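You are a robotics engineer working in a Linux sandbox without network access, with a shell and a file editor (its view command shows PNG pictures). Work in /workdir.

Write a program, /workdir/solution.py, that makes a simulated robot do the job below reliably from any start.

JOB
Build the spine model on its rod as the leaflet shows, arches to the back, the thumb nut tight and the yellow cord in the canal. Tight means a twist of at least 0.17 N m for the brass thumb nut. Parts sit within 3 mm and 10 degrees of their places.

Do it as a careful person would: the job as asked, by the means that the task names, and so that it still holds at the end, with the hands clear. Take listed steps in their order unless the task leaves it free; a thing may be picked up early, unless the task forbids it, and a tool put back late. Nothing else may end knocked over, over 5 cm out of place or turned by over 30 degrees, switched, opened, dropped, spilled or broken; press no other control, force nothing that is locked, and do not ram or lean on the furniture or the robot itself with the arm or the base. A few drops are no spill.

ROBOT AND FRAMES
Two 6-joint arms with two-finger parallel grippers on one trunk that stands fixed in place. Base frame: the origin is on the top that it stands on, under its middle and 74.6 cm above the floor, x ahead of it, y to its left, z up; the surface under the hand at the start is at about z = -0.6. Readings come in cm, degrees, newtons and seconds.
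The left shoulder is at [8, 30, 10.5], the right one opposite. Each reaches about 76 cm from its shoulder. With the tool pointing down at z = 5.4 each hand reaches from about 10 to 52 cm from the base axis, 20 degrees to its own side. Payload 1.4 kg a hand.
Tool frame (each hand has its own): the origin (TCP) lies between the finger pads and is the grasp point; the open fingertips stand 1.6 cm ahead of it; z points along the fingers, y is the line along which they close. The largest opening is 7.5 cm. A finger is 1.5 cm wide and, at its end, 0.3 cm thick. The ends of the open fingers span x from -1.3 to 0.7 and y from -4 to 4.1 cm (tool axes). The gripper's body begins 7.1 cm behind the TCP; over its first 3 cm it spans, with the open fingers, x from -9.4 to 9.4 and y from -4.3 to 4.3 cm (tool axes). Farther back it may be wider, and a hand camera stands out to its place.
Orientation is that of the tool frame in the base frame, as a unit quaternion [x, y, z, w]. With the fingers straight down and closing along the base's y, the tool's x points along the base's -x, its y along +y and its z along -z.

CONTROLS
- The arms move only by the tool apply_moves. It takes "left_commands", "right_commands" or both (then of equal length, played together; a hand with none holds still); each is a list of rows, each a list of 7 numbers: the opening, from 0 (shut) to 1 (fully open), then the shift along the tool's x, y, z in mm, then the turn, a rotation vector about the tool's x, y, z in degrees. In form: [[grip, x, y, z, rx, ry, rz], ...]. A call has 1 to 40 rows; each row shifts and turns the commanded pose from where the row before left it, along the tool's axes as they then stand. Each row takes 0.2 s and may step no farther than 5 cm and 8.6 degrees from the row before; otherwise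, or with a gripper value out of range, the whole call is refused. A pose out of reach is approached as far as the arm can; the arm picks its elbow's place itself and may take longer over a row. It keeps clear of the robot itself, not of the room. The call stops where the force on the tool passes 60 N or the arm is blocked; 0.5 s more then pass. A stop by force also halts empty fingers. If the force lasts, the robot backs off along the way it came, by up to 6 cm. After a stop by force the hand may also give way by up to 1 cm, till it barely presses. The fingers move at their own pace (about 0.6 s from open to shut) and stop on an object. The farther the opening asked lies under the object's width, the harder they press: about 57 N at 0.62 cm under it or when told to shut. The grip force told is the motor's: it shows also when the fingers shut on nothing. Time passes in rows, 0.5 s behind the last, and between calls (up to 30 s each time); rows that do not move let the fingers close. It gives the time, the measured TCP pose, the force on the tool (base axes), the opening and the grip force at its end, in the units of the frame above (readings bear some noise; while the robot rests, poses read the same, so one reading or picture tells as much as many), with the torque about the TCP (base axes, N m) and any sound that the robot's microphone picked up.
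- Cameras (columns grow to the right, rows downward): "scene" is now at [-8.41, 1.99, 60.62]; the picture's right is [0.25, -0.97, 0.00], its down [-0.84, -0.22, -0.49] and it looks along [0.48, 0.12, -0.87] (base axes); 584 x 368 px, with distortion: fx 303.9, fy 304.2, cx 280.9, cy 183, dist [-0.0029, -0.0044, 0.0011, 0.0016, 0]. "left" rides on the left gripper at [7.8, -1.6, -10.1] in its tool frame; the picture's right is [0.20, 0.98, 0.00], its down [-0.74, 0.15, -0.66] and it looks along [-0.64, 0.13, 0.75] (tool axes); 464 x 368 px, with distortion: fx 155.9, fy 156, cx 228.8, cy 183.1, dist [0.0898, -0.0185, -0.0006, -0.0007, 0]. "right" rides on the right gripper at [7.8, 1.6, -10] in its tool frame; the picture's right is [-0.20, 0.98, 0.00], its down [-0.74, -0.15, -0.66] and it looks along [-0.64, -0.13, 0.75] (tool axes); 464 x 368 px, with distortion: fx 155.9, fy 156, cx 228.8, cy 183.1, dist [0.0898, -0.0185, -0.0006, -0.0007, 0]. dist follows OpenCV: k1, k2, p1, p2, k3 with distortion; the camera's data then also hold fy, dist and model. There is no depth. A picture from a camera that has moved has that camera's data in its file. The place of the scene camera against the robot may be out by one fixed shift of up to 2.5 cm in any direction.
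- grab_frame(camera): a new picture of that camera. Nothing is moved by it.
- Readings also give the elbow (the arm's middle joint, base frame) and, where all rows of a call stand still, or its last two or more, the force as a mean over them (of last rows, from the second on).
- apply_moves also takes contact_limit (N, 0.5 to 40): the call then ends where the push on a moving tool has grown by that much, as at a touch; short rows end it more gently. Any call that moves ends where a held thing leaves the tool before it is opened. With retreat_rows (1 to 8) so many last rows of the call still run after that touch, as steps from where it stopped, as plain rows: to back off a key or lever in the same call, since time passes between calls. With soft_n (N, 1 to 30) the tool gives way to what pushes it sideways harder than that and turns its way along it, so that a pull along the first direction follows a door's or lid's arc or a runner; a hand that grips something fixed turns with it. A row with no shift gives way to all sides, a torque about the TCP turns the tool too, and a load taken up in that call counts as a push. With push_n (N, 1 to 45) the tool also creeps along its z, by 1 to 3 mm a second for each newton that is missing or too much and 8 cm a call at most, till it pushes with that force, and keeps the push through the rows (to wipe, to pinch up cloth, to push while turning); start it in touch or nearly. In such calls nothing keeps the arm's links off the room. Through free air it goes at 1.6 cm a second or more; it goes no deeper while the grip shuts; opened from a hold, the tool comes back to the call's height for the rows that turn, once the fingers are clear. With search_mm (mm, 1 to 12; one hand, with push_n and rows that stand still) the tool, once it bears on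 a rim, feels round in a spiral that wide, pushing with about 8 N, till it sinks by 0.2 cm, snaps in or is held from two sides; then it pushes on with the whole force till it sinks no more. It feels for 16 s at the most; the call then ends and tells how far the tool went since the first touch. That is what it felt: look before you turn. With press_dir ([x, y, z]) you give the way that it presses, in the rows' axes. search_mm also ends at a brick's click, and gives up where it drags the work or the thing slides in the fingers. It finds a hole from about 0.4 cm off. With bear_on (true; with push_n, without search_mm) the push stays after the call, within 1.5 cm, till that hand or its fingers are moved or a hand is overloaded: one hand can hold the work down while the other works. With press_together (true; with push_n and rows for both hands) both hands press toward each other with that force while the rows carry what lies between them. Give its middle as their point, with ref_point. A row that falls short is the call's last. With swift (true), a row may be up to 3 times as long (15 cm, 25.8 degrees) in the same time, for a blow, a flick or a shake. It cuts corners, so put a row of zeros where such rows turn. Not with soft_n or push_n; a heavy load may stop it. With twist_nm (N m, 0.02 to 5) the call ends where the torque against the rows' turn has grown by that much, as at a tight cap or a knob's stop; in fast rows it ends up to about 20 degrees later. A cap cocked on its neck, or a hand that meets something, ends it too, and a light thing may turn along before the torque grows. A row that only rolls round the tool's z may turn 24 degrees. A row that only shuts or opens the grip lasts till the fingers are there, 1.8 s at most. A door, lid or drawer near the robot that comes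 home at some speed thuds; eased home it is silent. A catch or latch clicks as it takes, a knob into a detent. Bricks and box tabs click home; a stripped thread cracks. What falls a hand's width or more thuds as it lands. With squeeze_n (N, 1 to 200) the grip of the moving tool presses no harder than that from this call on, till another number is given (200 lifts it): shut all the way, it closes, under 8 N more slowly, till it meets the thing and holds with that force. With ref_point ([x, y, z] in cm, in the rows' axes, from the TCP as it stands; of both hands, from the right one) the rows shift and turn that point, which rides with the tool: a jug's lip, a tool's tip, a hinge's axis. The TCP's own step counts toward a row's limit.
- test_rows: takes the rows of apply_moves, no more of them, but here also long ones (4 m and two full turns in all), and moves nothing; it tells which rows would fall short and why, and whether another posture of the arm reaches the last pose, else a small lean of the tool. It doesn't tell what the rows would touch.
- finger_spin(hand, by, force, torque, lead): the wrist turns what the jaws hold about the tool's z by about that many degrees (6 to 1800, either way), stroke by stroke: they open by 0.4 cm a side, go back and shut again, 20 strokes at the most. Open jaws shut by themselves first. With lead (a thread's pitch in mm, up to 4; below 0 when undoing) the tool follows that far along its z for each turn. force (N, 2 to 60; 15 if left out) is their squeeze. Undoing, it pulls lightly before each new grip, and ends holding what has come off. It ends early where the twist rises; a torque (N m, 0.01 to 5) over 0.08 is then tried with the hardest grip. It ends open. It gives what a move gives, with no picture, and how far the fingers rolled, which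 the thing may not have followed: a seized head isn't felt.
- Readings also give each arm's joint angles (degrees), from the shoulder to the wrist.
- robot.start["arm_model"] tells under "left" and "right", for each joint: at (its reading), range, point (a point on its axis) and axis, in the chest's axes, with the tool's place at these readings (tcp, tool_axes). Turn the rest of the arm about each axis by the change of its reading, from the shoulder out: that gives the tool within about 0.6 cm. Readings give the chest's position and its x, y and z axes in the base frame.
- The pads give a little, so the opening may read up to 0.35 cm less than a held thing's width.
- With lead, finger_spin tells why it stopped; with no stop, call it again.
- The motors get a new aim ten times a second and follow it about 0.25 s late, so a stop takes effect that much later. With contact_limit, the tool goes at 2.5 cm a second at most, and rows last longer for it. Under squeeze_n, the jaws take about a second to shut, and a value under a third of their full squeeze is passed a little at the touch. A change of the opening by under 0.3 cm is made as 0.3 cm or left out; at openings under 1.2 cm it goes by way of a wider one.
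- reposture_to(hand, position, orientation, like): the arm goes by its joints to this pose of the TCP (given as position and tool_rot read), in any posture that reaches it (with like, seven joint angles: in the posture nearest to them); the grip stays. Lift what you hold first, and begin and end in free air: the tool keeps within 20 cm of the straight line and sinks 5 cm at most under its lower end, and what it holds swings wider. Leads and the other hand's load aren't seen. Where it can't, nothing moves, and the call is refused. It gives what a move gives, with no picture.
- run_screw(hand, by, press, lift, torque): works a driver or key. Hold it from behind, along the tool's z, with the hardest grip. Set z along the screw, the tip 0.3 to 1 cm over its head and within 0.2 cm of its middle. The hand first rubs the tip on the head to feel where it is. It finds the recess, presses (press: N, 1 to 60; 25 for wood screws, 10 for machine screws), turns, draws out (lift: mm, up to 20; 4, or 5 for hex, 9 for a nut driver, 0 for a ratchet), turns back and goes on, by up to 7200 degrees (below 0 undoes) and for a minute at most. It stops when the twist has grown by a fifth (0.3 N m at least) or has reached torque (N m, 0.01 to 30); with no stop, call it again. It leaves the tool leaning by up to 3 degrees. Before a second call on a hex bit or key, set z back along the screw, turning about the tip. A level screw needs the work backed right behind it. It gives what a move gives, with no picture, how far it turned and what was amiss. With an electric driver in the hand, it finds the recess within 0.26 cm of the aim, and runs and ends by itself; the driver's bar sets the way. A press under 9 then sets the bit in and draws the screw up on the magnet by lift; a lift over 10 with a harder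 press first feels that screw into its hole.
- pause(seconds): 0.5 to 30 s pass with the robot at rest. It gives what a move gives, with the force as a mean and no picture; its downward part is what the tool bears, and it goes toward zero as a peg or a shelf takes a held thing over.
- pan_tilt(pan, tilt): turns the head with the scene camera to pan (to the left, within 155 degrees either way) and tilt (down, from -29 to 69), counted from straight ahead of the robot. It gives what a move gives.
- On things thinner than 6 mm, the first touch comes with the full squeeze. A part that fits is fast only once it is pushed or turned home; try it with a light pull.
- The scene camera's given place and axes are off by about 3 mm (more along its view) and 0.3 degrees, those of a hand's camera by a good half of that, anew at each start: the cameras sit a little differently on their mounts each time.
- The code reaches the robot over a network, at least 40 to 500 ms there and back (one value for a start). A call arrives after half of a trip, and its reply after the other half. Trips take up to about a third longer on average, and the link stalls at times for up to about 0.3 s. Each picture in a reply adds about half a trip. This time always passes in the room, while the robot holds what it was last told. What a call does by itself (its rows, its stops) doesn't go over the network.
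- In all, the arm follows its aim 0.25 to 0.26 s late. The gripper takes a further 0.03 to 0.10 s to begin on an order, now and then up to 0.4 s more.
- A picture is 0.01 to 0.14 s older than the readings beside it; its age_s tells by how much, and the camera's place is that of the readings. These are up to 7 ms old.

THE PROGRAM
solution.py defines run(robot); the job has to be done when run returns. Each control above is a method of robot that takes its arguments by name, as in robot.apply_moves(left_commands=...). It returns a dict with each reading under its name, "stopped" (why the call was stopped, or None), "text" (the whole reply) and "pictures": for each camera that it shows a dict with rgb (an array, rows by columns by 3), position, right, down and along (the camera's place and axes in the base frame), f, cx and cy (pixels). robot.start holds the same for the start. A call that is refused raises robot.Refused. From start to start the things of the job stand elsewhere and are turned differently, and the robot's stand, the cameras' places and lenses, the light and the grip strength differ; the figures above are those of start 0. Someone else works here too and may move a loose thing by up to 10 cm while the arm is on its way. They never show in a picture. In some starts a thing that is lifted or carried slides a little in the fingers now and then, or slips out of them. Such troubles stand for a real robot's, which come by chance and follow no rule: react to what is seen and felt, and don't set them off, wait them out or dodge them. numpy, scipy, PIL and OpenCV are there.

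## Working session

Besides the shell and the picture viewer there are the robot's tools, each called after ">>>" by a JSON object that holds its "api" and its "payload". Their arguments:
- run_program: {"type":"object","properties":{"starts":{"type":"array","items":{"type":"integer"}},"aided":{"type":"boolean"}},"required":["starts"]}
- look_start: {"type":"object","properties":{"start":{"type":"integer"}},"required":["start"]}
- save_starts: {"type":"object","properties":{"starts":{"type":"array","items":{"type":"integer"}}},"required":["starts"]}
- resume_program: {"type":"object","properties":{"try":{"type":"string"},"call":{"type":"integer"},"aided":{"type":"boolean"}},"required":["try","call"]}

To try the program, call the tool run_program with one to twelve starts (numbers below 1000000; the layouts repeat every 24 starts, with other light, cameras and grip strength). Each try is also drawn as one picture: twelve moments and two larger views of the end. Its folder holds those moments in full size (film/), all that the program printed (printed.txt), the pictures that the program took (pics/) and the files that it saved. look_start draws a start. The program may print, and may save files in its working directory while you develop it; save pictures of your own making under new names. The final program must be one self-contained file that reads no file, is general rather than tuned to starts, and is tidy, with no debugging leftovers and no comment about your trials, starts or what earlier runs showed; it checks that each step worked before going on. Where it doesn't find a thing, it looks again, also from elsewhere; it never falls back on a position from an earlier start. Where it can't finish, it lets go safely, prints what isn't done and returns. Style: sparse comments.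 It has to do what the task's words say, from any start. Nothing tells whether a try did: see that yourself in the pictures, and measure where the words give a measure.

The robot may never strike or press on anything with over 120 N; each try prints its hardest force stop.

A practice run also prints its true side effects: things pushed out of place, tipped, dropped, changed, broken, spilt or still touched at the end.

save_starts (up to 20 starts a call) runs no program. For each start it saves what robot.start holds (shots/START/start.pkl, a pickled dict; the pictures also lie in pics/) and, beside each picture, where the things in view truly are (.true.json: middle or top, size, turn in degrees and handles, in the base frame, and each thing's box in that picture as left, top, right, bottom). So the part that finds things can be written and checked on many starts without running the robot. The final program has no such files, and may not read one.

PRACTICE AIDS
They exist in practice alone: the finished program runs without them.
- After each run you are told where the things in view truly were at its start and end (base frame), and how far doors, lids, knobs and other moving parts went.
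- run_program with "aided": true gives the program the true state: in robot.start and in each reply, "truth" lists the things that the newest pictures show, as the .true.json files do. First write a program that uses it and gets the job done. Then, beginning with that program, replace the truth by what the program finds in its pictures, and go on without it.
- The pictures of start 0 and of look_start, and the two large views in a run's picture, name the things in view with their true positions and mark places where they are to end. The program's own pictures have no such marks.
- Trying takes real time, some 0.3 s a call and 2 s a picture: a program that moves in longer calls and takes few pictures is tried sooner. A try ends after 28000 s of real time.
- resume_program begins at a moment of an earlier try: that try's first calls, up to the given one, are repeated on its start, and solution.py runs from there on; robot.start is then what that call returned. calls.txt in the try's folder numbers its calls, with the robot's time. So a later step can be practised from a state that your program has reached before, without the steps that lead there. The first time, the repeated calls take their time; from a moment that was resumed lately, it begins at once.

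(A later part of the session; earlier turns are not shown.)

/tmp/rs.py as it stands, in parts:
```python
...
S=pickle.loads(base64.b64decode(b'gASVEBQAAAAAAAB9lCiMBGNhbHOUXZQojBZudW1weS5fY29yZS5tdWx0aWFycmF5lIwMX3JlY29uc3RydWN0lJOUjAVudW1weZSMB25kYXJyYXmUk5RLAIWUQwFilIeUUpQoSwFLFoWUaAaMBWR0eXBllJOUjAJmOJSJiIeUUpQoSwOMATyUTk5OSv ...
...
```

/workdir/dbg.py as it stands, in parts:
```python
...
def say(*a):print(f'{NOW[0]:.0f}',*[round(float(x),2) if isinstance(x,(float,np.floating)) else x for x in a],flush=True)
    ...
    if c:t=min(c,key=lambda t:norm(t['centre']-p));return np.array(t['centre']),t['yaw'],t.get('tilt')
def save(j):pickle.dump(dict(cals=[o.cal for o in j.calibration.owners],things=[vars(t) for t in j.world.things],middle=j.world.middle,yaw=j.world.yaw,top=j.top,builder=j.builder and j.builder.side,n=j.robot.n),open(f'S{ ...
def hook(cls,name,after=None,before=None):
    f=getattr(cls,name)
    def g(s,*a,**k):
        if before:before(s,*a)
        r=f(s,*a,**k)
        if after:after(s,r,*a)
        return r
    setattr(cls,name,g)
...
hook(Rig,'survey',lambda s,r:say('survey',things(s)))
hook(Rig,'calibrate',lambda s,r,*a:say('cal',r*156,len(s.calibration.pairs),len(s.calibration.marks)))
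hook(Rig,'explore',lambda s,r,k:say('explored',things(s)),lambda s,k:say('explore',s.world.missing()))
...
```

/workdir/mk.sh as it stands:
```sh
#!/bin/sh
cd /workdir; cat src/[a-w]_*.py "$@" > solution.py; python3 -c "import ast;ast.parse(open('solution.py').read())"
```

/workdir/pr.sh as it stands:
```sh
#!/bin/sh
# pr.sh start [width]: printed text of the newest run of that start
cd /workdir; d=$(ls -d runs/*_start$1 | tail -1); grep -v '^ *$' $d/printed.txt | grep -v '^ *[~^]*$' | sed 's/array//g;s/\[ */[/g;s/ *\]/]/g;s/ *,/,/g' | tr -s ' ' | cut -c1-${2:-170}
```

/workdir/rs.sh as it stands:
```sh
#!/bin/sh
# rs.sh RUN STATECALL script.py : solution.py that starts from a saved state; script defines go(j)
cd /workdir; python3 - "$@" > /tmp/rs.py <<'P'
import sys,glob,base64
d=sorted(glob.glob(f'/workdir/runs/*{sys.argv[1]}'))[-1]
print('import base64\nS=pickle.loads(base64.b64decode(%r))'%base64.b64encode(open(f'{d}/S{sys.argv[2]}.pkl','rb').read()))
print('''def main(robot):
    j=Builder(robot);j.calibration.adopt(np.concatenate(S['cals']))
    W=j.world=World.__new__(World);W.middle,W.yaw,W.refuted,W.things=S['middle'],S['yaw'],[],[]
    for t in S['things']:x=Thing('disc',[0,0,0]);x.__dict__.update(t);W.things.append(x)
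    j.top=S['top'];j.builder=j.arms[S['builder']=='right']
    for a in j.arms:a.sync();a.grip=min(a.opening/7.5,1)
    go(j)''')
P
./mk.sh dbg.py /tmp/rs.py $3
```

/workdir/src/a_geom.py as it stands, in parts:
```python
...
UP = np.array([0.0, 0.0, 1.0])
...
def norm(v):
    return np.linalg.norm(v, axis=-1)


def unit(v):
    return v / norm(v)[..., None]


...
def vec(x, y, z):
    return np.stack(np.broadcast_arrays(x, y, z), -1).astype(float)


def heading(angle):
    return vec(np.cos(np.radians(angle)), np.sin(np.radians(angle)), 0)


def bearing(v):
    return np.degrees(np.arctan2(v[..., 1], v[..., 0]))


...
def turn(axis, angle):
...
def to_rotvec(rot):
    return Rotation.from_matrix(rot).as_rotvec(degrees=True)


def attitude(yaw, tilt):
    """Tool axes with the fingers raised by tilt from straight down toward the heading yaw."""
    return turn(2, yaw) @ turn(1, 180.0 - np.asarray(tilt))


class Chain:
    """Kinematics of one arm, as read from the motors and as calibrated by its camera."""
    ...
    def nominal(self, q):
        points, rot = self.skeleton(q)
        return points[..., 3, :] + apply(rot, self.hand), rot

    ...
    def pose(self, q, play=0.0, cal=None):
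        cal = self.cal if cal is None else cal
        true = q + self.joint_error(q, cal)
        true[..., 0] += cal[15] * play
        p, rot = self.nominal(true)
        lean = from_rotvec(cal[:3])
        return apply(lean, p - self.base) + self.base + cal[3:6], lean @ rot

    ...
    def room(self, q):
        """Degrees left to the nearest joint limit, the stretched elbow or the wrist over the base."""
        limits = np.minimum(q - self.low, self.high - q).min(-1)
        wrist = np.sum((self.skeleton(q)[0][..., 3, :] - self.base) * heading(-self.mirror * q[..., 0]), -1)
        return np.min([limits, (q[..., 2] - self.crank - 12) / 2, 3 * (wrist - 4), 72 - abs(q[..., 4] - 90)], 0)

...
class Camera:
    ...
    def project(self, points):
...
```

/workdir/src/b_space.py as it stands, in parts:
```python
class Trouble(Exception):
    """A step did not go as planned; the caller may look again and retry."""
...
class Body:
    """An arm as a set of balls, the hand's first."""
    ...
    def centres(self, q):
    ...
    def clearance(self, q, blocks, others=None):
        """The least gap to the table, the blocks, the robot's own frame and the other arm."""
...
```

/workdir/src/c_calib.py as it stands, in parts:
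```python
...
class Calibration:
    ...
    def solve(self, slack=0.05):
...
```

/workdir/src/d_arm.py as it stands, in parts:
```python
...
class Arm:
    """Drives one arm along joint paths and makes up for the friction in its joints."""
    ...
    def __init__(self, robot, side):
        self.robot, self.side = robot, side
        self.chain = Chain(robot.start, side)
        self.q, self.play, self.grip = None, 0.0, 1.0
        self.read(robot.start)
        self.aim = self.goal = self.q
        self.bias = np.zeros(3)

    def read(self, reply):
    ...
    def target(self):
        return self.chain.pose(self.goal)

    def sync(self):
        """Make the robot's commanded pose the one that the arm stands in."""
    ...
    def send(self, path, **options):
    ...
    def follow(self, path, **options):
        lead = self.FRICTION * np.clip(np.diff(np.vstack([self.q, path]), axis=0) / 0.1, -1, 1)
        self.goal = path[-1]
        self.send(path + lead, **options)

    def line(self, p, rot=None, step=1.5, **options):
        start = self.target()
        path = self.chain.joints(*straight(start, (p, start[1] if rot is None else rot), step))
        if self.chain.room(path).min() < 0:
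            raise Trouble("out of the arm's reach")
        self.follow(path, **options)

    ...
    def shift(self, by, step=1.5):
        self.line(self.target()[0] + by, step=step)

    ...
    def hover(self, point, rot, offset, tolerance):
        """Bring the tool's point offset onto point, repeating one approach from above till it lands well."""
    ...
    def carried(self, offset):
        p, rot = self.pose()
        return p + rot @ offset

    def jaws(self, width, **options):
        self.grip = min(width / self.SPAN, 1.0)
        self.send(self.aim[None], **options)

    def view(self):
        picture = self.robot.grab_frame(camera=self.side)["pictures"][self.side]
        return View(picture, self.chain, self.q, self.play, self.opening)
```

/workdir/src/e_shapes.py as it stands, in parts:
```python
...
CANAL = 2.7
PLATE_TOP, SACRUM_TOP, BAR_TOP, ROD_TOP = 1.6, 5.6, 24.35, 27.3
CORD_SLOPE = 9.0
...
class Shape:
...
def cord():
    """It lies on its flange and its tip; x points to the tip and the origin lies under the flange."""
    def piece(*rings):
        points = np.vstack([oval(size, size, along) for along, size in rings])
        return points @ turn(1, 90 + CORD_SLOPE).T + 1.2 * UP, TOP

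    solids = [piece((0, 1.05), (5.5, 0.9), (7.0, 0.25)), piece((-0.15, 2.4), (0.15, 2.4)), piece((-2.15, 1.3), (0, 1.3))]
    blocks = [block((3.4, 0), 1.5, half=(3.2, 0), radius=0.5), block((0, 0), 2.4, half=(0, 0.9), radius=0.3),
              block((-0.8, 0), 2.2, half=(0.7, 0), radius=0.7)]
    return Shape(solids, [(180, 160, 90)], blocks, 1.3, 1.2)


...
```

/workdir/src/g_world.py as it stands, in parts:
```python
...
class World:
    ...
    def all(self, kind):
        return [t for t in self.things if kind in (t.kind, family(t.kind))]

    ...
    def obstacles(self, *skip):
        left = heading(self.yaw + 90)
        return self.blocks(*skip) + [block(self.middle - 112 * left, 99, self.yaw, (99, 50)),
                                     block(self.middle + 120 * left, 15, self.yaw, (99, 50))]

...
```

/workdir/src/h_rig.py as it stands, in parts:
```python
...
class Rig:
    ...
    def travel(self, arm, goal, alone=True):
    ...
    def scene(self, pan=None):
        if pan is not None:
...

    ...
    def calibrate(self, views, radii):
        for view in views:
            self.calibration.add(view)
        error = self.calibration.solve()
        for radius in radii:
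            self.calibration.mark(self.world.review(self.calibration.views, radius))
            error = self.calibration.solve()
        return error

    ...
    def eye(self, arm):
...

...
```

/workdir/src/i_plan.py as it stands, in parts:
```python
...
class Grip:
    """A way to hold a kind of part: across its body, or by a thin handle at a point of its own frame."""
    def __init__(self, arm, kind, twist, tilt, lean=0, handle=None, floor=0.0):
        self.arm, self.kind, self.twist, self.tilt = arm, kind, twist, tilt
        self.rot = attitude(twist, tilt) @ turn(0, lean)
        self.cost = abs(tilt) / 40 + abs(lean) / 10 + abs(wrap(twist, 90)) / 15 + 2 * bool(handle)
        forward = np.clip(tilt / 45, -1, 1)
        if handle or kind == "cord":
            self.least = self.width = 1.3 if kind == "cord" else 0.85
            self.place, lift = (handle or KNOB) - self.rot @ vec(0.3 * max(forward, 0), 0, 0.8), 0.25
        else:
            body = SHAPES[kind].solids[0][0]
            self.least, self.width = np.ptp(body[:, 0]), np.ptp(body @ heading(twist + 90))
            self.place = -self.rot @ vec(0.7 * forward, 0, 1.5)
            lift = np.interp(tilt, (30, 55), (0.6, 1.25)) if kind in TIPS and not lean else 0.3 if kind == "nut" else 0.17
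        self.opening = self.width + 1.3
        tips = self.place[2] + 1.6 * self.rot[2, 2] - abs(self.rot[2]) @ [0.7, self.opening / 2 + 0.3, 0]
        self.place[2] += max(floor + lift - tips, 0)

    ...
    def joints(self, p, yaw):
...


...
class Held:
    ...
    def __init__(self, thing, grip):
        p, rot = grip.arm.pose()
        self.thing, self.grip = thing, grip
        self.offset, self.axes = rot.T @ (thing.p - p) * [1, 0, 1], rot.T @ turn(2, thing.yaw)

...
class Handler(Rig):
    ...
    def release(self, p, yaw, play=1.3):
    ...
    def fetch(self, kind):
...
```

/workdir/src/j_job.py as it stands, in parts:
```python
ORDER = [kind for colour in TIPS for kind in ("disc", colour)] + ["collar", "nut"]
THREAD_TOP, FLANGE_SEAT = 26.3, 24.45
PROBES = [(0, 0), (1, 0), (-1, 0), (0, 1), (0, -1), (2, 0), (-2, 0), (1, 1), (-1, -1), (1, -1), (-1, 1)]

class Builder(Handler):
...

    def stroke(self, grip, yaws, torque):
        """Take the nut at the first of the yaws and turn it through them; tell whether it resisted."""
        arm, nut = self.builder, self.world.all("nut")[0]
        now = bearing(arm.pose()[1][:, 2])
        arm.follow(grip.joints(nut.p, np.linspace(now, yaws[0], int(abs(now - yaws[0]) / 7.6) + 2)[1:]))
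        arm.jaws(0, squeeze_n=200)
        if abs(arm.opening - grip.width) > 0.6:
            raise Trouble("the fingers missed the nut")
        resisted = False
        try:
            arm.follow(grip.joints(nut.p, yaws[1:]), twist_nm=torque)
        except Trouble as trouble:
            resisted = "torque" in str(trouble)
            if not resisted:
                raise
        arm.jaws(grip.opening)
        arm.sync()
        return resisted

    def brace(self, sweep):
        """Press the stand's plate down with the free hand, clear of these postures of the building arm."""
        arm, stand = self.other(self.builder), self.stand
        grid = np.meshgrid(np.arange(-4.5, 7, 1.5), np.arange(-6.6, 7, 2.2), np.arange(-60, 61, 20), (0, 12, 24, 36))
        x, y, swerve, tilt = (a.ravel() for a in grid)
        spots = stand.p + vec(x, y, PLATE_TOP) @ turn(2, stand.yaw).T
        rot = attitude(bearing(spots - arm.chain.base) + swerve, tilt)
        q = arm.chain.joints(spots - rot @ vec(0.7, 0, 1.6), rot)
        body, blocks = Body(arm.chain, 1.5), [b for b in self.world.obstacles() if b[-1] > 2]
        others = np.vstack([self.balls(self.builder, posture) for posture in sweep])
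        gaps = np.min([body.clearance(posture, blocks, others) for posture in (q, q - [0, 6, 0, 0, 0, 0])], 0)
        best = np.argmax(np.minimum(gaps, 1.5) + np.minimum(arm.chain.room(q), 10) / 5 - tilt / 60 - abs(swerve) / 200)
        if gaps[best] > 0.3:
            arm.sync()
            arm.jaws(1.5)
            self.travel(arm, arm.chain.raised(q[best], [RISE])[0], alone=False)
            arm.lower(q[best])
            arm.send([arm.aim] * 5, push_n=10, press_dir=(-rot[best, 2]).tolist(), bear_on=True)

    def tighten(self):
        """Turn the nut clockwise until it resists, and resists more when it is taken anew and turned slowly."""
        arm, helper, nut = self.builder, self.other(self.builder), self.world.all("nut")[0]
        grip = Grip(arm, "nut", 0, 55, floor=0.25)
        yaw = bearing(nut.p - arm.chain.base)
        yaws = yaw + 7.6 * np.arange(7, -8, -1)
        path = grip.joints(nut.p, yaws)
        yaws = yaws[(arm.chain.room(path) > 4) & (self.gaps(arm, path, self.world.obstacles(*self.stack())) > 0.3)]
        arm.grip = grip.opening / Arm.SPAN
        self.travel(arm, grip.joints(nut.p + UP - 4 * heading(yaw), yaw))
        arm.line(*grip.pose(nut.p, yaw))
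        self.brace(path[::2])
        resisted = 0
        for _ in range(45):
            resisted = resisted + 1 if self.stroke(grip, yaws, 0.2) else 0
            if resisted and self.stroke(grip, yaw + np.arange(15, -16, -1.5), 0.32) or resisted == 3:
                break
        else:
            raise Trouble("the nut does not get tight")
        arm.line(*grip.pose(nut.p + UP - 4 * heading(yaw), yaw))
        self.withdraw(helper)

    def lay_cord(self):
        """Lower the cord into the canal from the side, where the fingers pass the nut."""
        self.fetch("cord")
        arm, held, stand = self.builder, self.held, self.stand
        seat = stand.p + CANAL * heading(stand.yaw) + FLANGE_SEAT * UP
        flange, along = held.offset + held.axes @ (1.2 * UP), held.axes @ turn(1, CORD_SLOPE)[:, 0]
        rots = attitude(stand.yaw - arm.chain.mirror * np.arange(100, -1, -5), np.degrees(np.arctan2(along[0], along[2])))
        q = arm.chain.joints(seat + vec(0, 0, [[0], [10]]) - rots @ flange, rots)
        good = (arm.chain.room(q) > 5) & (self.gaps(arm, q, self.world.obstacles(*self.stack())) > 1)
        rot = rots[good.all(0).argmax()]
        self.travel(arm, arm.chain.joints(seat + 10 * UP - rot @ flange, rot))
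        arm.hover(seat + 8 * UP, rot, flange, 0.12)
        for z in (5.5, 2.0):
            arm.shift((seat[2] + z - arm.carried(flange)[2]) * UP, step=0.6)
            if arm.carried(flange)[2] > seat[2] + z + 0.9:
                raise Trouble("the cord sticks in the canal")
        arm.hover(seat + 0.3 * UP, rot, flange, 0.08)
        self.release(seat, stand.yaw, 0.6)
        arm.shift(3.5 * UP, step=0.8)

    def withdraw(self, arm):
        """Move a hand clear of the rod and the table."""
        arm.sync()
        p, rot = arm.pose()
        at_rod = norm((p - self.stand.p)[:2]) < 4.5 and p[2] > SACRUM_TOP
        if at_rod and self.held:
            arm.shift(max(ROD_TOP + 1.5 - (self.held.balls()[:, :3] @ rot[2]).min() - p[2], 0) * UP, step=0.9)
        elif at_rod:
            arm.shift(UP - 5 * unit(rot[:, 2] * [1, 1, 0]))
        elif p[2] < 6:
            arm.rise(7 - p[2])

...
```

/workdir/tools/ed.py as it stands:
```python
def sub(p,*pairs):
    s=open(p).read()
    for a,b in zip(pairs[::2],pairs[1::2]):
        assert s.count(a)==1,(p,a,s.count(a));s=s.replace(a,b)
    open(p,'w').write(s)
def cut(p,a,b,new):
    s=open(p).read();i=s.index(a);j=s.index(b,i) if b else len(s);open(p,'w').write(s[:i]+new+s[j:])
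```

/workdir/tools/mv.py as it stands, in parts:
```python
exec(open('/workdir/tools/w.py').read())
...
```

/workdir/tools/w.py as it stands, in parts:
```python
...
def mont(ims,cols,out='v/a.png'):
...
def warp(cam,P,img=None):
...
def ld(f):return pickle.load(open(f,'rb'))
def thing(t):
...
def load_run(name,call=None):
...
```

View /workdir/v/a.png

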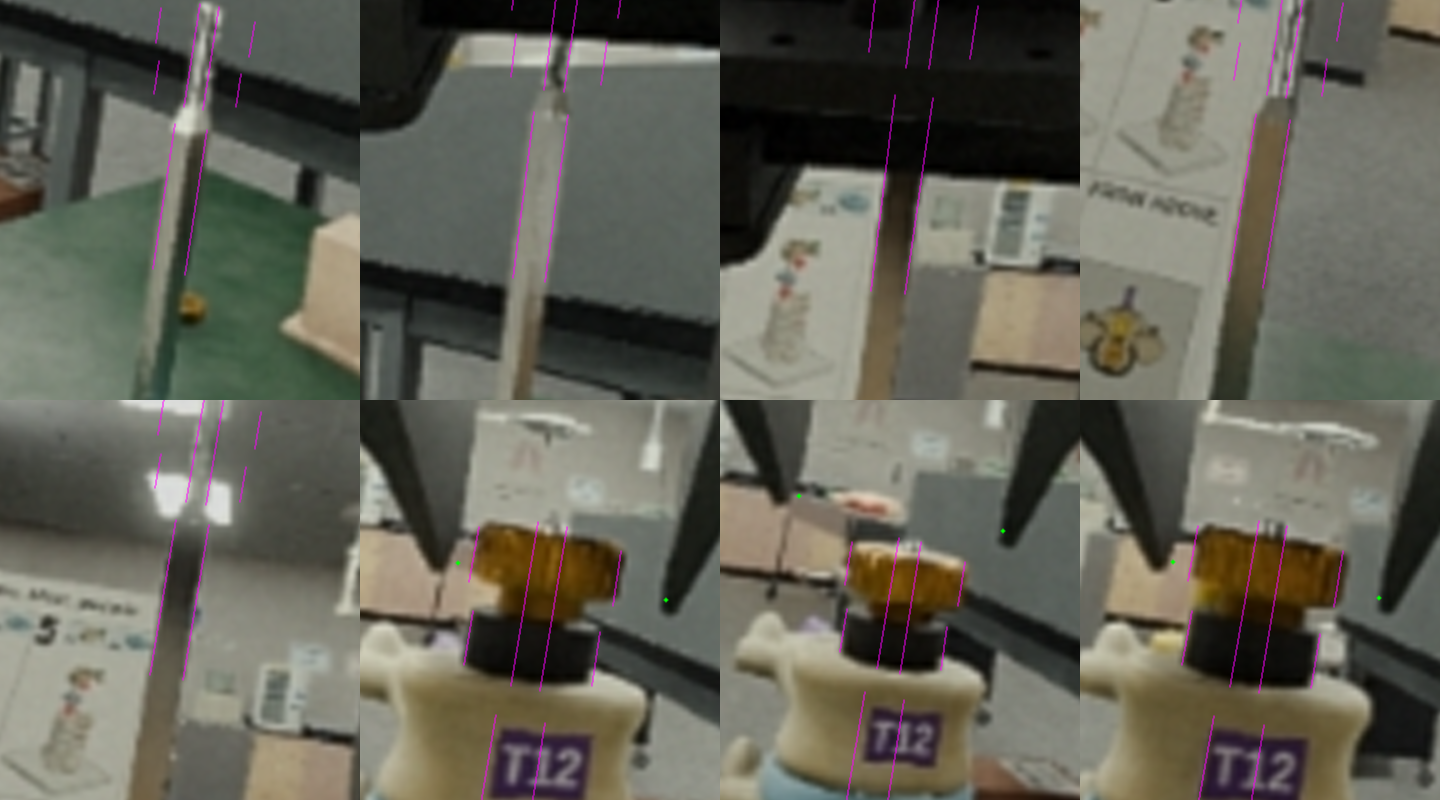

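```bash
cd /workdir && cat > /tmp/t.py <<'E'
exec(open('/workdir/tools/w.py').read())
ims=[]
for name in('020_start27','020_start35'):
    D,V,W,ch=load_run(name)
    for s in('left','right'):
        vs=[v for v in V[:23] if v.side==s and v.opening>7.3];v=vs[0];p,r=v.owner.pose(v.q,v.play)
        im=np.mean([x.rgb for x in vs],0).astype(np.uint8)
        t=np.arange(-1,5,.03)[:,None,None];y=np.arange(-6,6.01,.03)
        P=np.array([-.3,0,1.6])+t*unit(np.array([-7.7,0,-8.1]))+vec(0,y,0)
        w=warp(v,p+P@r.T,im);w[::3,[75,325]]=(255,0,255);ims.append(cv2.resize(np.clip(w*1.5,0,255).astype(np.uint8),None,fx=1.7,fy=1.7))
mont(ims,2)
E
python3 /tmp/t.py
```

```text
(no output)
```

View /workdir/v/a.png

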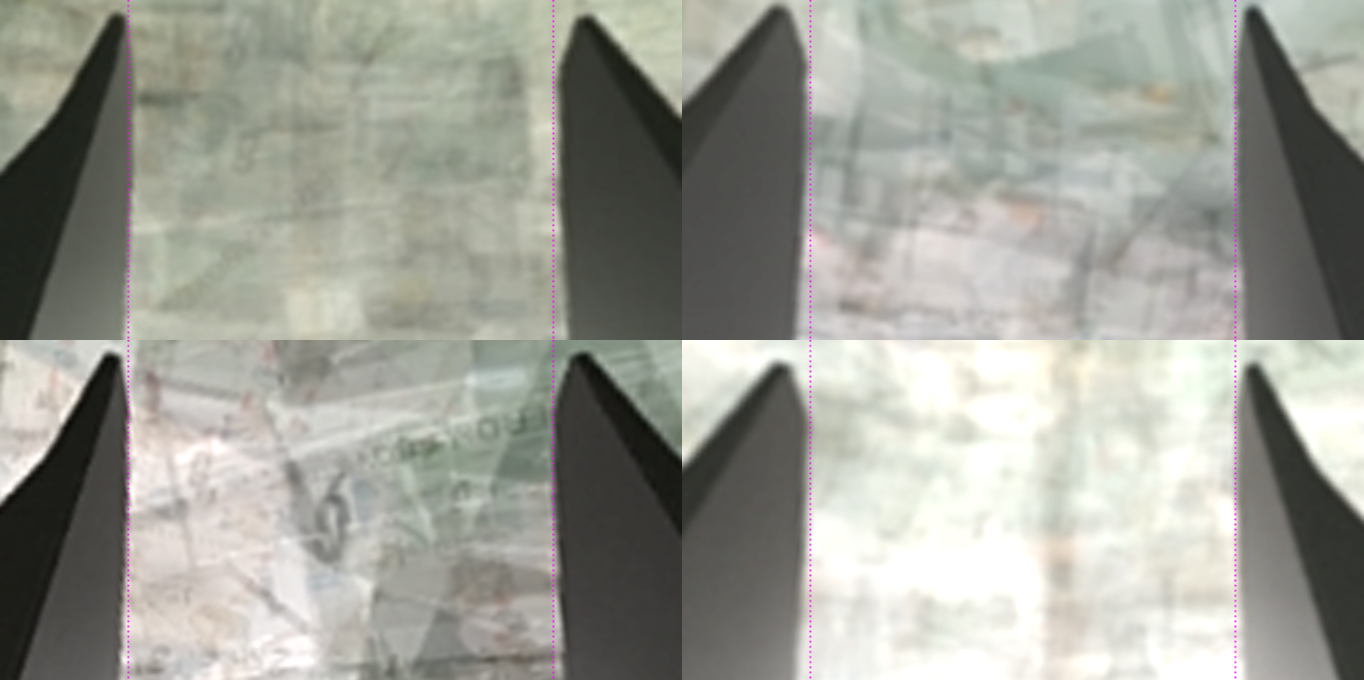

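```bash
cd /workdir && python3 - <<'E'
exec(open('tools/ed.py').read())
open('src/f_vision.py','a').write('''

def finger_middle(views):
    """Where the middle between the open fingers lies along the tool's y, as the hand's camera sees it."""
    p, rot = views[0].owner.pose(views[0].q, views[0].play)
    image = np.mean([v.rgb for v in views], (0, 3), np.float32)
    edge, shifts = np.linspace([(-0.6, 0, 1.3)], [(-2.0, 0, -0.2)], 20), np.arange(-0.6, 0.61, 0.02)
    found = []
    for side in (-1, 1):
        pixels = views[0].project(p + (edge + vec(0, side * Arm.SPAN / 2 + shifts, 0)) @ rot.T)
        strip = cv2.remap(image, pixels.astype(np.float32), None, cv2.INTER_CUBIC).mean(0)
        found.append(shifts[np.argmin(side * ndimage.gaussian_filter1d(strip, 2, order=1))])
    return np.clip(np.mean(found), -0.25, 0.25)
''')
sub('src/d_arm.py','self.bias = np.zeros(3)','self.bias, self.middle = np.zeros(3), np.zeros(3)')
sub('src/h_rig.py','''            error = self.calibration.solve()
        return error''','''            error = self.calibration.solve()
        for arm in self.arms:
            own = [v for v in self.calibration.views if v.owner is arm.chain and v.opening > Arm.SPAN - 0.2]
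            arm.middle[1] = finger_middle(own) if own else 0
        return error''')
sub('src/i_plan.py','''        self.place[2] += max(floor + lift - tips, 0)''','''        self.place += max(floor + lift - tips, 0) * UP - self.rot @ arm.middle''',
'''self.offset, self.axes = rot.T @ (thing.p - p) * [1, 0, 1], rot.T @ turn(2, thing.yaw)''','''self.offset = rot.T @ (thing.p - p) * [1, 0, 1] + grip.arm.middle
        self.axes = rot.T @ turn(2, thing.yaw)''','self.width = 1.3 if kind == "cord"','self.width = 1.15 if kind == "cord"')
sub('src/e_shapes.py','piece((-2.15, 1.3), (0, 1.3))','piece((-2.15, 1.2), (0, 1.2))')
cut('src/j_job.py','    def stroke(self','    def brace','''    def wind(self, grip, yaw, **options):
        """Turn the hand about the rod to this heading."""
        now = bearing(self.builder.target()[1][:, 2])
        yaws = np.linspace(now, yaw, int(abs(now - yaw) / 7.7) + 2)[1:]
        self.builder.follow(grip.joints(self.world.all("nut")[0].p, yaws), **options)

    def grasp_nut(self, grip):
        self.builder.jaws(0, squeeze_n=200)
        if abs(self.builder.opening - grip.width) > 0.6:
            raise Trouble("the fingers missed the nut")

    def twist(self):
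        """The torque about the rod that the hand bears at rest."""
        arm = self.builder
        arm.read(self.robot.pause(seconds=0.5))
        lever = (arm.pose()[0] - self.stand.p) / 100
        return (arm.reply[arm.side + "_wrist_torque"] + np.cross(lever, arm.reply[arm.side + "_ft_force"]))[2]

    def stroke(self, grip, first, last):
        """Spin the nut on through one long stroke; tell whether it resisted."""
        arm, resisted = self.builder, False
        self.wind(grip, first)
        self.grasp_nut(grip)
        try:
            self.wind(grip, last, twist_nm=0.2)
        except Trouble as trouble:
            resisted = "torque" in str(trouble)
            if not resisted:
                raise
        arm.jaws(grip.opening)
        arm.sync()
        return resisted

    def snug(self, grip, yaw):
        """Turn the nut in small steps; give the greatest twist felt beyond the joints' own friction."""
        self.wind(grip, yaw + 22)
        self.wind(grip, yaw + 15)
        friction, most = self.twist(), 0
        self.grasp_nut(grip)
        for step in range(12, -19, -3):
            self.wind(grip, yaw + step)
            most = max(most, self.twist() - friction)
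            if most > SNUG:
                break
        self.builder.sync()
        self.builder.jaws(grip.opening)
        return most

''')
sub('src/j_job.py','''        resisted = 0
        for _ in range(45):
            resisted = resisted + 1 if self.stroke(grip, yaws, 0.2) else 0
            if resisted and self.stroke(grip, yaw + np.arange(15, -16, -1.5), 0.32) or resisted == 3:
                break
''','''        twists = [0]
        for _ in range(45):
            if self.stroke(grip, yaws[0], yaws[-1]):
                twists.append(self.snug(grip, yaw))
            if twists[-1] > SNUG or min(twists[-2:]) > TIGHT:
                break
''','THREAD_TOP, FLANGE_SEAT = 26.3, 24.45','THREAD_TOP, FLANGE_SEAT = 26.3, 24.45\nTIGHT, SNUG = 0.17, 0.3')
cut('src/j_job.py','    def lay_cord(self','    def withdraw','''    def lay_cord(self):
        self.fetch("cord")
        arm, held, stand = self.builder, self.held, self.stand
        seat = stand.p + CANAL * heading(stand.yaw) + FLANGE_SEAT * UP
        flange, along = held.offset + held.axes @ (1.2 * UP), held.axes @ turn(1, CORD_SLOPE)[:, 0]
        rot = attitude(stand.yaw, np.degrees(np.arctan2(along[0], along[2])))
        self.travel(arm, arm.chain.joints(seat + 10 * UP - rot @ flange, rot))
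        arm.hover(seat + 8 * UP, rot, flange, 0.12)
        for z in (5.5, 2.8):
            arm.shift((seat[2] + z - arm.carried(flange)[2]) * UP, step=0.6)
            if arm.carried(flange)[2] > seat[2] + z + 0.9:
                raise Trouble("the cord sticks in the canal")
        arm.hover(seat + 1.3 * UP, rot, flange, 0.06)
        self.release(seat, stand.yaw, 0.6)
        arm.shift(3 * UP, step=0.8)

''')
sub('dbg.py',"top=j.top,","top=j.top,mids=[a.middle for a in j.arms],","say('cal',r*156,len(s.calibration.pairs),len(s.calibration.marks))","say('cal',r*156,len(s.calibration.pairs),len(s.calibration.marks),*[a.middle[1] for a in s.arms])")
sub('rs.sh',"    for a in j.arms:a.sync()","    for a,m in zip(j.arms,S.get('mids',[])):a.middle=m\n    for a in j.arms:a.sync()")
E
cat > /tmp/t.py <<'E'
exec(open('/workdir/tools/w.py').read())
for name in('020_start35','020_start27'):
    D,V,W,ch=load_run(name)
    print([finger_middle([v for v in V[:23] if v.side==s and v.opening>7.3]) for s in('left','right')])
D,V,W,ch=load_run(name,401);stand=W.all('stand')[0];c=ch['right'];b=ch['left']
class A:chain=b;middle=np.zeros(3)
grip=Grip(A,'nut',0,55,floor=.25);yaw=bearing(stand.p-b.base);sweep=grip.joints(stand.p+25.6*UP,yaw+7.6*np.arange(7,-8,-2))
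grid = np.meshgrid(np.arange(-4.5, 7, 1.5), np.arange(-6.6, 7, 2.2), np.arange(-60, 61, 20), (0, 12, 24, 36,48))
x, y, swerve, tilt = (a.ravel() for a in grid)
spots = stand.p + vec(x, y, PLATE_TOP) @ turn(2, stand.yaw).T
rot = attitude(bearing(spots - c.base) + swerve, tilt)
q = c.joints(spots - rot @ vec(0.7, 0, 1.6), rot)
body, blocks = Body(c, 1.5), [b for b in W.obstacles() if b[-1] > 2]
for k in (0,1,2,3,7):
    B=Body(b,4);others=np.vstack([np.c_[B.centres(p),B.radii] for p in sweep[k:]])
    g=np.min([body.clearance(p,blocks,others) for p in(q,q-[0,6,0,0,0,0])],0)
    for t in(0,12,24,36,48):
        i=np.where(tilt==t,g,-99).argmax();print(k,t,round(g[i],1),x[i],round(y[i],1),swerve[i],round(c.room(q[i])),end=' | ')
    print()
E
python3 /tmp/t.py
```

```text
[np.float64(0.010000000000000564), np.float64(-0.019999999999999463)]
[np.float64(0.09000000000000064), np.float64(-0.02999999999999947)]
0 0 -9.0 -4.5 -6.6 -60 -1 | 0 12 -5.7 0.0 -6.6 -60 2 | 0 24 -1.6 6.0 -6.6 20 11 | 0 36 0.2 -3.0 -6.6 40 31 | 0 48 1.5 -4.5 -6.6 40 39 | 
1 0 -9.0 -4.5 -6.6 -60 -1 | 1 12 -4.7 0.0 -6.6 -60 2 | 1 24 -1.1 6.0 -6.6 0 12 | 1 36 1.4 -4.5 -6.6 20 36 | 1 48 2.3 -4.5 -6.6 0 45 | 
2 0 -9.0 -4.5 -6.6 -60 -1 | 2 12 -4.3 0.0 -6.6 -60 2 | 2 24 -1.1 6.0 -6.6 0 12 | 2 36 2.0 -4.5 -6.6 -20 36 | 2 48 2.5 -4.5 -6.6 -20 44 | 
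3 0 -9.0 -4.5 -6.6 -60 -1 | 3 12 -3.8 0.0 -6.6 -60 2 | 3 24 -1.1 6.0 -6.6 0 12 | 3 36 2.0 -4.5 -6.6 -20 36 | 3 48 2.5 -4.5 -6.6 -20 44 | 
7 0 -9.0 -4.5 -6.6 -60 -1 | 7 12 -2.9 0.0 -6.6 -60 2 | 7 24 -1.1 6.0 -6.6 0 12 | 7 36 2.0 -4.5 -6.6 -20 36 | 7 48 2.5 -4.5 -6.6 -20 44 | 
```

```bash
cd /workdir && sed -i 's/np.arange(-60, 61, 20), (0, 12, 24, 36))/np.arange(-60, 61, 20), (12, 24, 36, 46))/' src/j_job.py && cat > x2.py <<'E'
def tell(j,*names):
    j.builder.view()
    say('   ',*[(t['name'][:9],t['centre'],t['yaw'],t.get('tilt')) for t in TRUTH[-1][1] if any(n in t['name'] for n in names)])
def go(j):
    j.world.all('nut')[0].p[2]=25.62;j.builder.middle[1]=.09
    hook(Builder,'stroke',lambda s,r,g,a,b:say('stroke',r,bearing(s.builder.pose()[1][:,2]),MOV[-1][3]['right_ft_force'],MOV[-1][3]['right_position']))
    hook(Builder,'twist',lambda s,r:(say('twist',r,bearing(s.builder.target()[1][:,2]),bearing(s.builder.pose()[1][:,2]),s.builder.reply['left_ft_force']),tell(s,'nut')))
    hook(Builder,'brace',lambda s,r,*a:(tell(s,'nut','purple'),s.scene()))
    j.tighten();tell(j,'nut','purple')
    arm=j.builder
    j.lay_cord();say('heading',bearing(arm.pose()[1][:,2]));arm.shift(-3*arm.pose()[1][:,2]);tell(j,'cord model','nut','purple')
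E
./rs.sh 020_start27 401 x2.py
```

```text
(no output)
```

>>> {"api": "resume_program", "payload": {"try": "020_start27", "call": 498, "aided": true}}

```text
start 27: the program ran to its end; ended at 1092 s after 136 calls; force stops 0; side effects: none; picture: runs/023_start27/film.png
truly, at the start (base frame, cm): spinal disc middle [24.0, -5.4, -0.4], turned 79.0 degrees; red tipped vertebra middle [28.6, 49.2, 0.5], turned -156.0 degrees; spinal disc middle [41.2, 0.1, -0.4], turned -82.0 degrees; orange tipped vertebra middle [20.3, 34.1, 0.5], turned 82.0 degrees; spinal disc middle [21.7, 2.0, -0.4], turned -174.0 degrees; yellow tipped vertebra middle [27.3, 63.2, 0.5], turned 158.0 degrees; spinal disc middle [21.2, 9.6, -0.4], turned 115.0 degrees; green tipped vertebra middle [11.3, 53.9, 0.4], turned 82.0 degrees; spinal disc middle [4.1, -11.9, -0.4], turned 71.0 degrees; blue tipped vertebra middle [42.4, 61.5, 0.4], turned -27.0 degrees; spinal disc middle [59.7, 13.0, -0.4], turned 44.0 degrees; purple tipped vertebra middle [34.9, 36.6, 0.3], turned -64.0 degrees; black collar middle [27.9, -17.0, -0.3], turned -121.0 degrees; spinal cord model middle [31.7, -11.0, 0.0], turned 105.0 degrees; brass thumb nut middle [53.1, -10.9, -0.1], turned 68.0 degrees; cord holder middle [44.3, -20.0, 3.1], turned -88.0 degrees
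truly, at the end (base frame, cm): spinal disc middle [33.5, 19.3, 18.2], turned 87.0 degrees; red tipped vertebra middle [36.2, 19.1, 6.9], turned -93.0 degrees; orange tipped vertebra middle [36.1, 19.1, 10.2], turned -93.0 degrees; spinal disc middle [33.5, 19.3, 15.0], turned -93.0 degrees; yellow tipped vertebra middle [36.2, 19.1, 13.4], turned -94.0 degrees; spinal disc middle [33.4, 19.2, 11.8], turned 88.0 degrees; green tipped vertebra middle [36.2, 19.0, 16.7], turned -94.0 degrees; spinal disc middle [33.5, 19.3, 21.4], turned -93.0 degrees; blue tipped vertebra middle [36.2, 19.2, 19.8], turned -93.0 degrees; purple tipped vertebra middle [36.3, 19.2, 22.9], turned -93.0 degrees; black collar middle [33.4, 19.3, 24.4], turned -54.0 degrees; spinal cord model middle [35.8, 18.8, 21.5], turned 101.0 degrees; brass thumb nut middle [33.5, 19.2, 25.6], turned 95.0 degrees; spine stand middle [34.7, 19.2, 12.9], turned -93.0 degrees; leaflet middle [59.9, 43.6, 12.5], turned -88.0 degrees
```

```bash
cd /workdir && ./pr.sh 27 150; python3 tools/mv.py 023_start27 5 12 .7 0 1.6
```

```text
921 == tighten call 2
938 ('purple ti', [36.2, 18.8, 22.9], -87.0, 0) ('brass thu', [33.4, 18.6, 25.7], 86.0, 0)
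948 stroke False -75.98 [0.0, -0.1, 6.3] [30.84, 13.6, 2.44]
960 stroke False -76.62 [0.5, 1.1, 7.2] [30.84, 13.6, 2.44]
969 !! 25 stopped in row 13 (left hand): the torque grew by the amount asked; the commanded pose is now the measured one ['stopped in row 13 (left han
972 stroke True -61.82 [1.1, 0.7, 6.7] [30.84, 13.61, 2.44]
976 twist 0.06 -8.12 -8.2 [-0.1, -1.3, 1.3]
976 ('brass thu', [33.4, 18.6, 25.6], 141.0, 0)
980 twist 0.05 -11.12 -10.85 [0.1, -0.9, 3.3]
980 ('brass thu', [33.4, 18.6, 25.6], 138.0, 0)
982 twist 0.13 -14.12 -13.96 [0.5, -2.0, 2.5]
982 ('brass thu', [33.4, 18.6, 25.6], 135.0, 0)
984 twist 0.13 -17.12 -16.74 [0.7, -2.3, 2.0]
984 ('brass thu', [33.4, 18.6, 25.6], 133.0, 0)
986 twist 0.14 -20.12 -19.78 [-1.5, -0.9, 1.0]
986 ('brass thu', [33.4, 18.6, 25.6], 130.0, 0)
989 twist 0.15 -23.12 -22.67 [0.0, -1.6, 1.9]
989 ('brass thu', [33.4, 18.6, 25.6], 127.0, 0)
991 twist 0.13 -26.12 -25.4 [-1.5, -1.5, 1.1]
991 ('brass thu', [33.4, 18.6, 25.6], 124.0, 0)
993 twist 0.18 -29.12 -28.59 [-0.3, -2.5, -0.8]
993 ('brass thu', [33.4, 18.6, 25.6], 121.0, 0)
996 twist 0.22 -32.12 -31.12 [-1.3, -2.4, -0.9]
996 ('brass thu', [33.4, 18.6, 25.6], 119.0, 0)
998 twist 0.28 -35.12 -34.16 [-1.4, -1.1, -1.3]
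998 ('brass thu', [33.4, 18.6, 25.6], 116.0, 0)
1000 twist 0.25 -38.12 -37.13 [-1.4, -1.0, -1.6]
1000 ('brass thu', [33.4, 18.6, 25.6], 114.0, 0)
1003 twist 0.28 -41.12 -40.15 [-2.2, -2.1, -1.5]
1003 ('brass thu', [33.4, 18.6, 25.6], 112.0, 0)
1010 !! 71 stopped in row 2 (left hand): the torque grew by the amount asked; the commanded pose is now the measured one ['stopped in row 2 (left hand
1012 stroke True 28.76 [-0.2, -0.5, 7.1] [30.82, 13.62, 2.44]
1016 twist 0.04 -8.12 -8.35 [-0.1, -1.3, 1.9]
1016 ('brass thu', [33.2, 18.6, 25.6], 106.0, 0)
1019 twist 0.23 -11.12 -9.71 [-0.9, -1.1, 2.0]
1019 ('brass thu', [33.2, 18.8, 25.6], 105.0, 0)
1021 twist 0.3 -14.12 -12.67 [-0.8, -3.2, 3.1]
1021 ('brass thu', [33.2, 18.8, 25.6], 102.0, 0)
1024 twist 0.25 -17.12 -15.3 [-2.0, -0.3, 1.1]
1024 ('brass thu', [33.3, 19.0, 25.6], 99.0, 0)
1026 twist 0.3 -20.12 -17.59 [-3.4, 0.3, 1.9]
1026 ('brass thu', [33.4, 19.2, 25.6], 97.0, 0)
1028 twist 0.36 -23.12 -20.04 [-1.5, 0.7, 3.0]
1028 ('brass thu', [33.5, 19.2, 25.6], 95.0, 0)
1034 ('purple ti', [36.3, 19.2, 22.9], -93.0, 0) ('brass thu', [33.5, 19.2, 25.6], 95.0, 0)
1034 == lay_cord call 100
1042 look 21 cord True [33.47 -10.43] [-0.15 -0.14] -166.96 0.82 (([31.7, -11., 0.]), 105.0, 82)
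1049 pick cord right 180 0 open 1.1 off [-0.06 -0. -0.07]
1056 put [27.5 0.] 165.0
1065 look 22 cord True [27.49 0.03] [-0.04 -0.03] 164.31 0.89 (([25.8, 0.6, 0.]), 76.0, 82)
1072 pick cord left 180 -8 open 1.06 off [0.08 -0. -0.01]
1080 hover 3 at [2.7 0.03 32.53] err [-0.01 0.07 -0.08] bias [-0.05 -0.15 0.02]
1087 hover 3 at [2.74 0.1 25.75] err [-0.04 -0.01 -0.] bias [0.03 -0.19 -0.04]
1090 heading 1.76
1091 ('purple ti', [36.3, 19.2, 22.9], -93.0, 0) ('spinal co', [35.8, 18.8, 21.5], 101.0, 6) ('brass thu', [33.5, 19.2, 25.6], 95.0, 0)
1091 end 4.05
5 928 repo 0 r [  1.16 -47.86  53.94] tilt 106 yaw 2 [1.1, -0.5, 1.2] 0.02 5.62 0.0
6 929 appl 1 r [  1.24 -47.91  53.89] tilt 106 yaw 2 [-0.2, 0.9, -0.9] 0.02 1.52 0.0
7 934 appl 18 r [-4.19 -7.06  6.03] tilt 46 yaw -258 [-2.8, -4.5, -0.1] 0.09 1.52 0.0
8 935 appl 3 r [-4.2  -6.72  2.82] tilt 46 yaw -258 [0.7, -0.2, 0.9] -0.01 1.52 0.0
9 936 appl 2 r [-4.24 -6.67  1.6 ] tilt 46 yaw -258 [2.6, 1.3, 1.0] -0.05 1.52 0.0
10 938 appl 5 r [-3.32 -5.63  1.6 ] tilt 49 yaw -258 [-1.8, -1.2, 4.8] 0.0 1.52 0.1
```

```bash
cd /workdir
cat > x3.py <<'E'
def main(robot):
    arm=Arm(robot,'right');JOB.append(None);arm.sync();arm.jaws(0.5)
    for (x,y),yaw,tilt in(((39,-29.5),0,30),((30,-22),50,35)):
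        rot=attitude(yaw,tilt);arm.line(vec(x,y,8),rot);arm.line(vec(x,y,2.5),rot)
        for d in [(0,0,-1)]*5+[(0,.7,0),(0,.7,0),(0,-1.4,0),(0,-.7,0),(0,-.7,0),(0,1.4,0),(-.8,0,0),(-.8,0,0),(0,0,1.5),(0,0,1.5)]:
            arm.goal=arm.chain.joints(arm.target()[0]+d,rot);arm.send([arm.goal]*4)
            REC.append((arm.aim,arm.q,arm.reply['right_ft_force'],arm.reply['right_wrist_torque']))
        arm.shift(8*UP)
    pickle.dump(REC,open('K.pkl','wb'))
REC=[]
E
./mk.sh dbg.py x3.py; python3 - <<'E'
exec(open('/workdir/tools/w.py').read())
L=ld('v/layouts.pkl');print(type(L),type(L[0]))
for k in range(24):
    x=L[k];T=x['things'] if isinstance(x,dict) else x
    try:print(k,round(min(min(norm(np.array(t[1])[:2]-c) for c in((39,-29.5),(30,-22),(28,-30),(22,-32))) for t in T)),end='; ')
    except Exception as e:print(x);break
E
```

```text
<class 'dict'> <class 'tuple'>
(array([36.26, 11.53,  0.  ]), np.float64(-10.5), [('disc', array([20.5,  6.4,  0. ]), -96.0), ('red', array([46.83, 34.82,  0.  ]), -9.0), ('disc', array([49.1, -5.6,  0. ]), -16.0), ('orange', array([37.63, 54.57,  0.  ]), -157.0), ('disc', array([ 7.3, -9.5,  0. ]), 75.0), ('yellow', array([51.01, 52.95,  0.  ]), -107.0), ('disc', array([21.1, -4.6,  0. ]), -74.0), ('green', array([20.13, 26.95,  0.  ]), -101.0), ('disc', array([ 38.6, -13. ,   0. ]), 0.0), ('blue', array([29.68, 37.51,  0.  ]), 119.0), ('disc', array([ 59., -17.,   0.]), -126.0), ('purple', array([35.95, 24.96,  0.  ]), 163.0), ('collar', array([ 30.4, -28. ,   0. ]), -147.0), ('cord', array([ 10.49, -14.59,   0.  ]), 85.0), ('nut', array([ 41.4, -19.5,   0. ]), -140.0), ('holder', array([ 39.2, -29.1,   0. ]), -12.0), ('stand', array([37.69, 11.4 ,  0.  ]), np.float64(-11.278208277374517)), ('leaflet', array([67.78, 31.91,  0.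  ]), np.float64(-11.278208277374517))])
```

```bash
cd /workdir && python3 - <<'E'
exec(open('/workdir/tools/w.py').read())
L=ld('v/layouts.pkl')
for k in range(24):
    T=L[k][2];print(k,round(min(min(norm(np.array(t[1])[:2]-c) for c in((39,-29.5),(30,-22),(28,-30),(22,-32))) for t in T)),any(t[0]=='holder' for t in T),end='; ')
E
```

```text
0 0 True; 1 5 False; 2 4 True; 3 5 True; 4 12 True; 5 4 True; 6 7 True; 7 6 True; 8 3 True; 9 3 True; 10 5 True; 11 2 True; 12 5 True; 13 3 True; 14 5 False; 15 2 True; 16 5 True; 17 2 True; 18 6 True; 19 4 True; 20 4 False; 21 2 True; 22 1 True; 23 4 True; 
```

>>> {"api": "run_program", "payload": {"starts": [28], "aided": true}}

```text
start 28: the program ran to its end; ended at 41 s after 28 calls; force stops 1, the hardest at 62 N; side effects: none; picture: runs/024_start28/film.png
truly, at the start (base frame, cm): spinal disc middle [28.6, 36.0, 0.3], turned 159.0 degrees; red tipped vertebra middle [37.0, 44.4, 1.2], turned -1.0 degrees; spinal disc middle [13.4, -0.6, 0.3], turned -51.0 degrees; orange tipped vertebra middle [13.2, 43.1, 1.2], turned 138.0 degrees; spinal disc middle [16.9, 8.3, 0.3], turned 167.0 degrees; yellow tipped vertebra middle [17.6, 70.7, 1.1], turned -9.0 degrees; spinal disc middle [49.8, 8.6, 0.3], turned 49.0 degrees; green tipped vertebra middle [16.7, 19.9, 1.1], turned 63.0 degrees; spinal disc middle [25.9, 6.0, 0.3], turned 42.0 degrees; blue tipped vertebra middle [57.3, 72.1, 1.1], turned -4.0 degrees; spinal disc middle [49.0, -1.5, 0.3], turned -176.0 degrees; purple tipped vertebra middle [15.9, 59.2, 1.0], turned 98.0 degrees; black collar middle [41.4, -4.0, 0.3], turned 30.0 degrees; spinal cord model middle [43.6, -0.7, 0.7], turned 176.0 degrees; brass thumb nut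 middle [37.9, 5.0, 0.6], turned -35.0 degrees; spine stand middle [35.7, 20.8, 13.5], turned -90.0 degrees
truly, at the end (base frame, cm): spinal disc middle [28.6, 36.0, 0.3], turned 159.0 degrees; red tipped vertebra middle [37.0, 44.4, 1.2], turned -1.0 degrees; spinal disc middle [13.4, -0.6, 0.3], turned -51.0 degrees; orange tipped vertebra middle [13.2, 43.1, 1.2], turned 138.0 degrees; spinal disc middle [16.9, 8.3, 0.3], turned 167.0 degrees; yellow tipped vertebra middle [17.6, 70.7, 1.1], turned -9.0 degrees; spinal disc middle [49.8, 8.6, 0.3], turned 49.0 degrees; green tipped vertebra middle [16.7, 19.9, 1.1], turned 63.0 degrees; spinal disc middle [25.9, 6.0, 0.3], turned 42.0 degrees; blue tipped vertebra middle [57.3, 72.1, 1.1], turned -4.0 degrees; spinal disc middle [49.0, -1.5, 0.3], turned -176.0 degrees; purple tipped vertebra middle [15.9, 59.2, 1.0], turned 98.0 degrees; black collar middle [41.4, -4.0, 0.3], turned 30.0 degrees; spinal cord model middle [43.6, -0.7, 0.7], turned 176.0 degrees; brass thumb nut middle [37.9, 5.0, 0.6], turned -35.0 degrees; spine stand middle [35.7, 20.8, 13.5], turned -90.0 degrees
```

```bash
cd /workdir && ./pr.sh 28; cat > /tmp/t.py <<'E'
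exec(open('/workdir/tools/w.py').read())
d=sorted(glob.glob('runs/*start28'))[-1];R=ld(d+'/K.pkl');c=Chain(ld(d+'/D.pkl')['start'],'right');X=[];Y=[]
for aim,q,F,T in R:
    P,r=c.nominal(q+np.eye(7,6,-1)*.01)
    Jv=(P[1:]-P[0])/100/np.radians(.01);Jw=to_rotvec(r[1:]@r[0].T)/.01
    X.append(np.radians(q-aim));Y.append(Jv@F+Jw@T);print(P[0]-c.nominal(aim)[0],F,T,q-aim,Y[-1])
X,Y=np.array(X),np.array(Y);print((X*Y).sum(0)/(X*X).sum(0),(Y*Y).sum(0)/(X*Y).sum(0))
E
python3 /tmp/t.py | tr -s ' '
```

```text
40 !! 27 stopped in row 3 (right hand): the force on the tool passed its limit at 62 N (the readings are from after the stop); the commanded pose is now the measured one 
Traceback (most recent call last):
 File "solution.py", line 1670, in run
 try:main(Spy(robot))
 File "solution.py", line 1679, in main
 arm.goal=arm.chain.joints(arm.target()[0]+d,rot);arm.send([arm.goal]*4)
 File "solution.py", line 519, in send
 raise Trouble(f"the {self.side} arm stopped: {why}")
<run_path>.Trouble: the right arm stopped: stopped in row 3 (right hand): the force on the tool passed its limit at 62 N (the readings are from after the stop); the comma
41 end 0.44Traceback (most recent call last):
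  File "/tmp/t.py", line 2, in <module>
    d=sorted(glob.glob('runs/*start28'))[-1];R=ld(d+'/K.pkl');c=Chain(ld(d+'/D.pkl')['start'],'right');X=[];Y=[]
                                               ~~^^^^^^^^^^^^
  File "<string>", line 13, in ld
FileNotFoundError: [Errno 2] No such file or directory: 'runs/024_start28/K.pkl'
```

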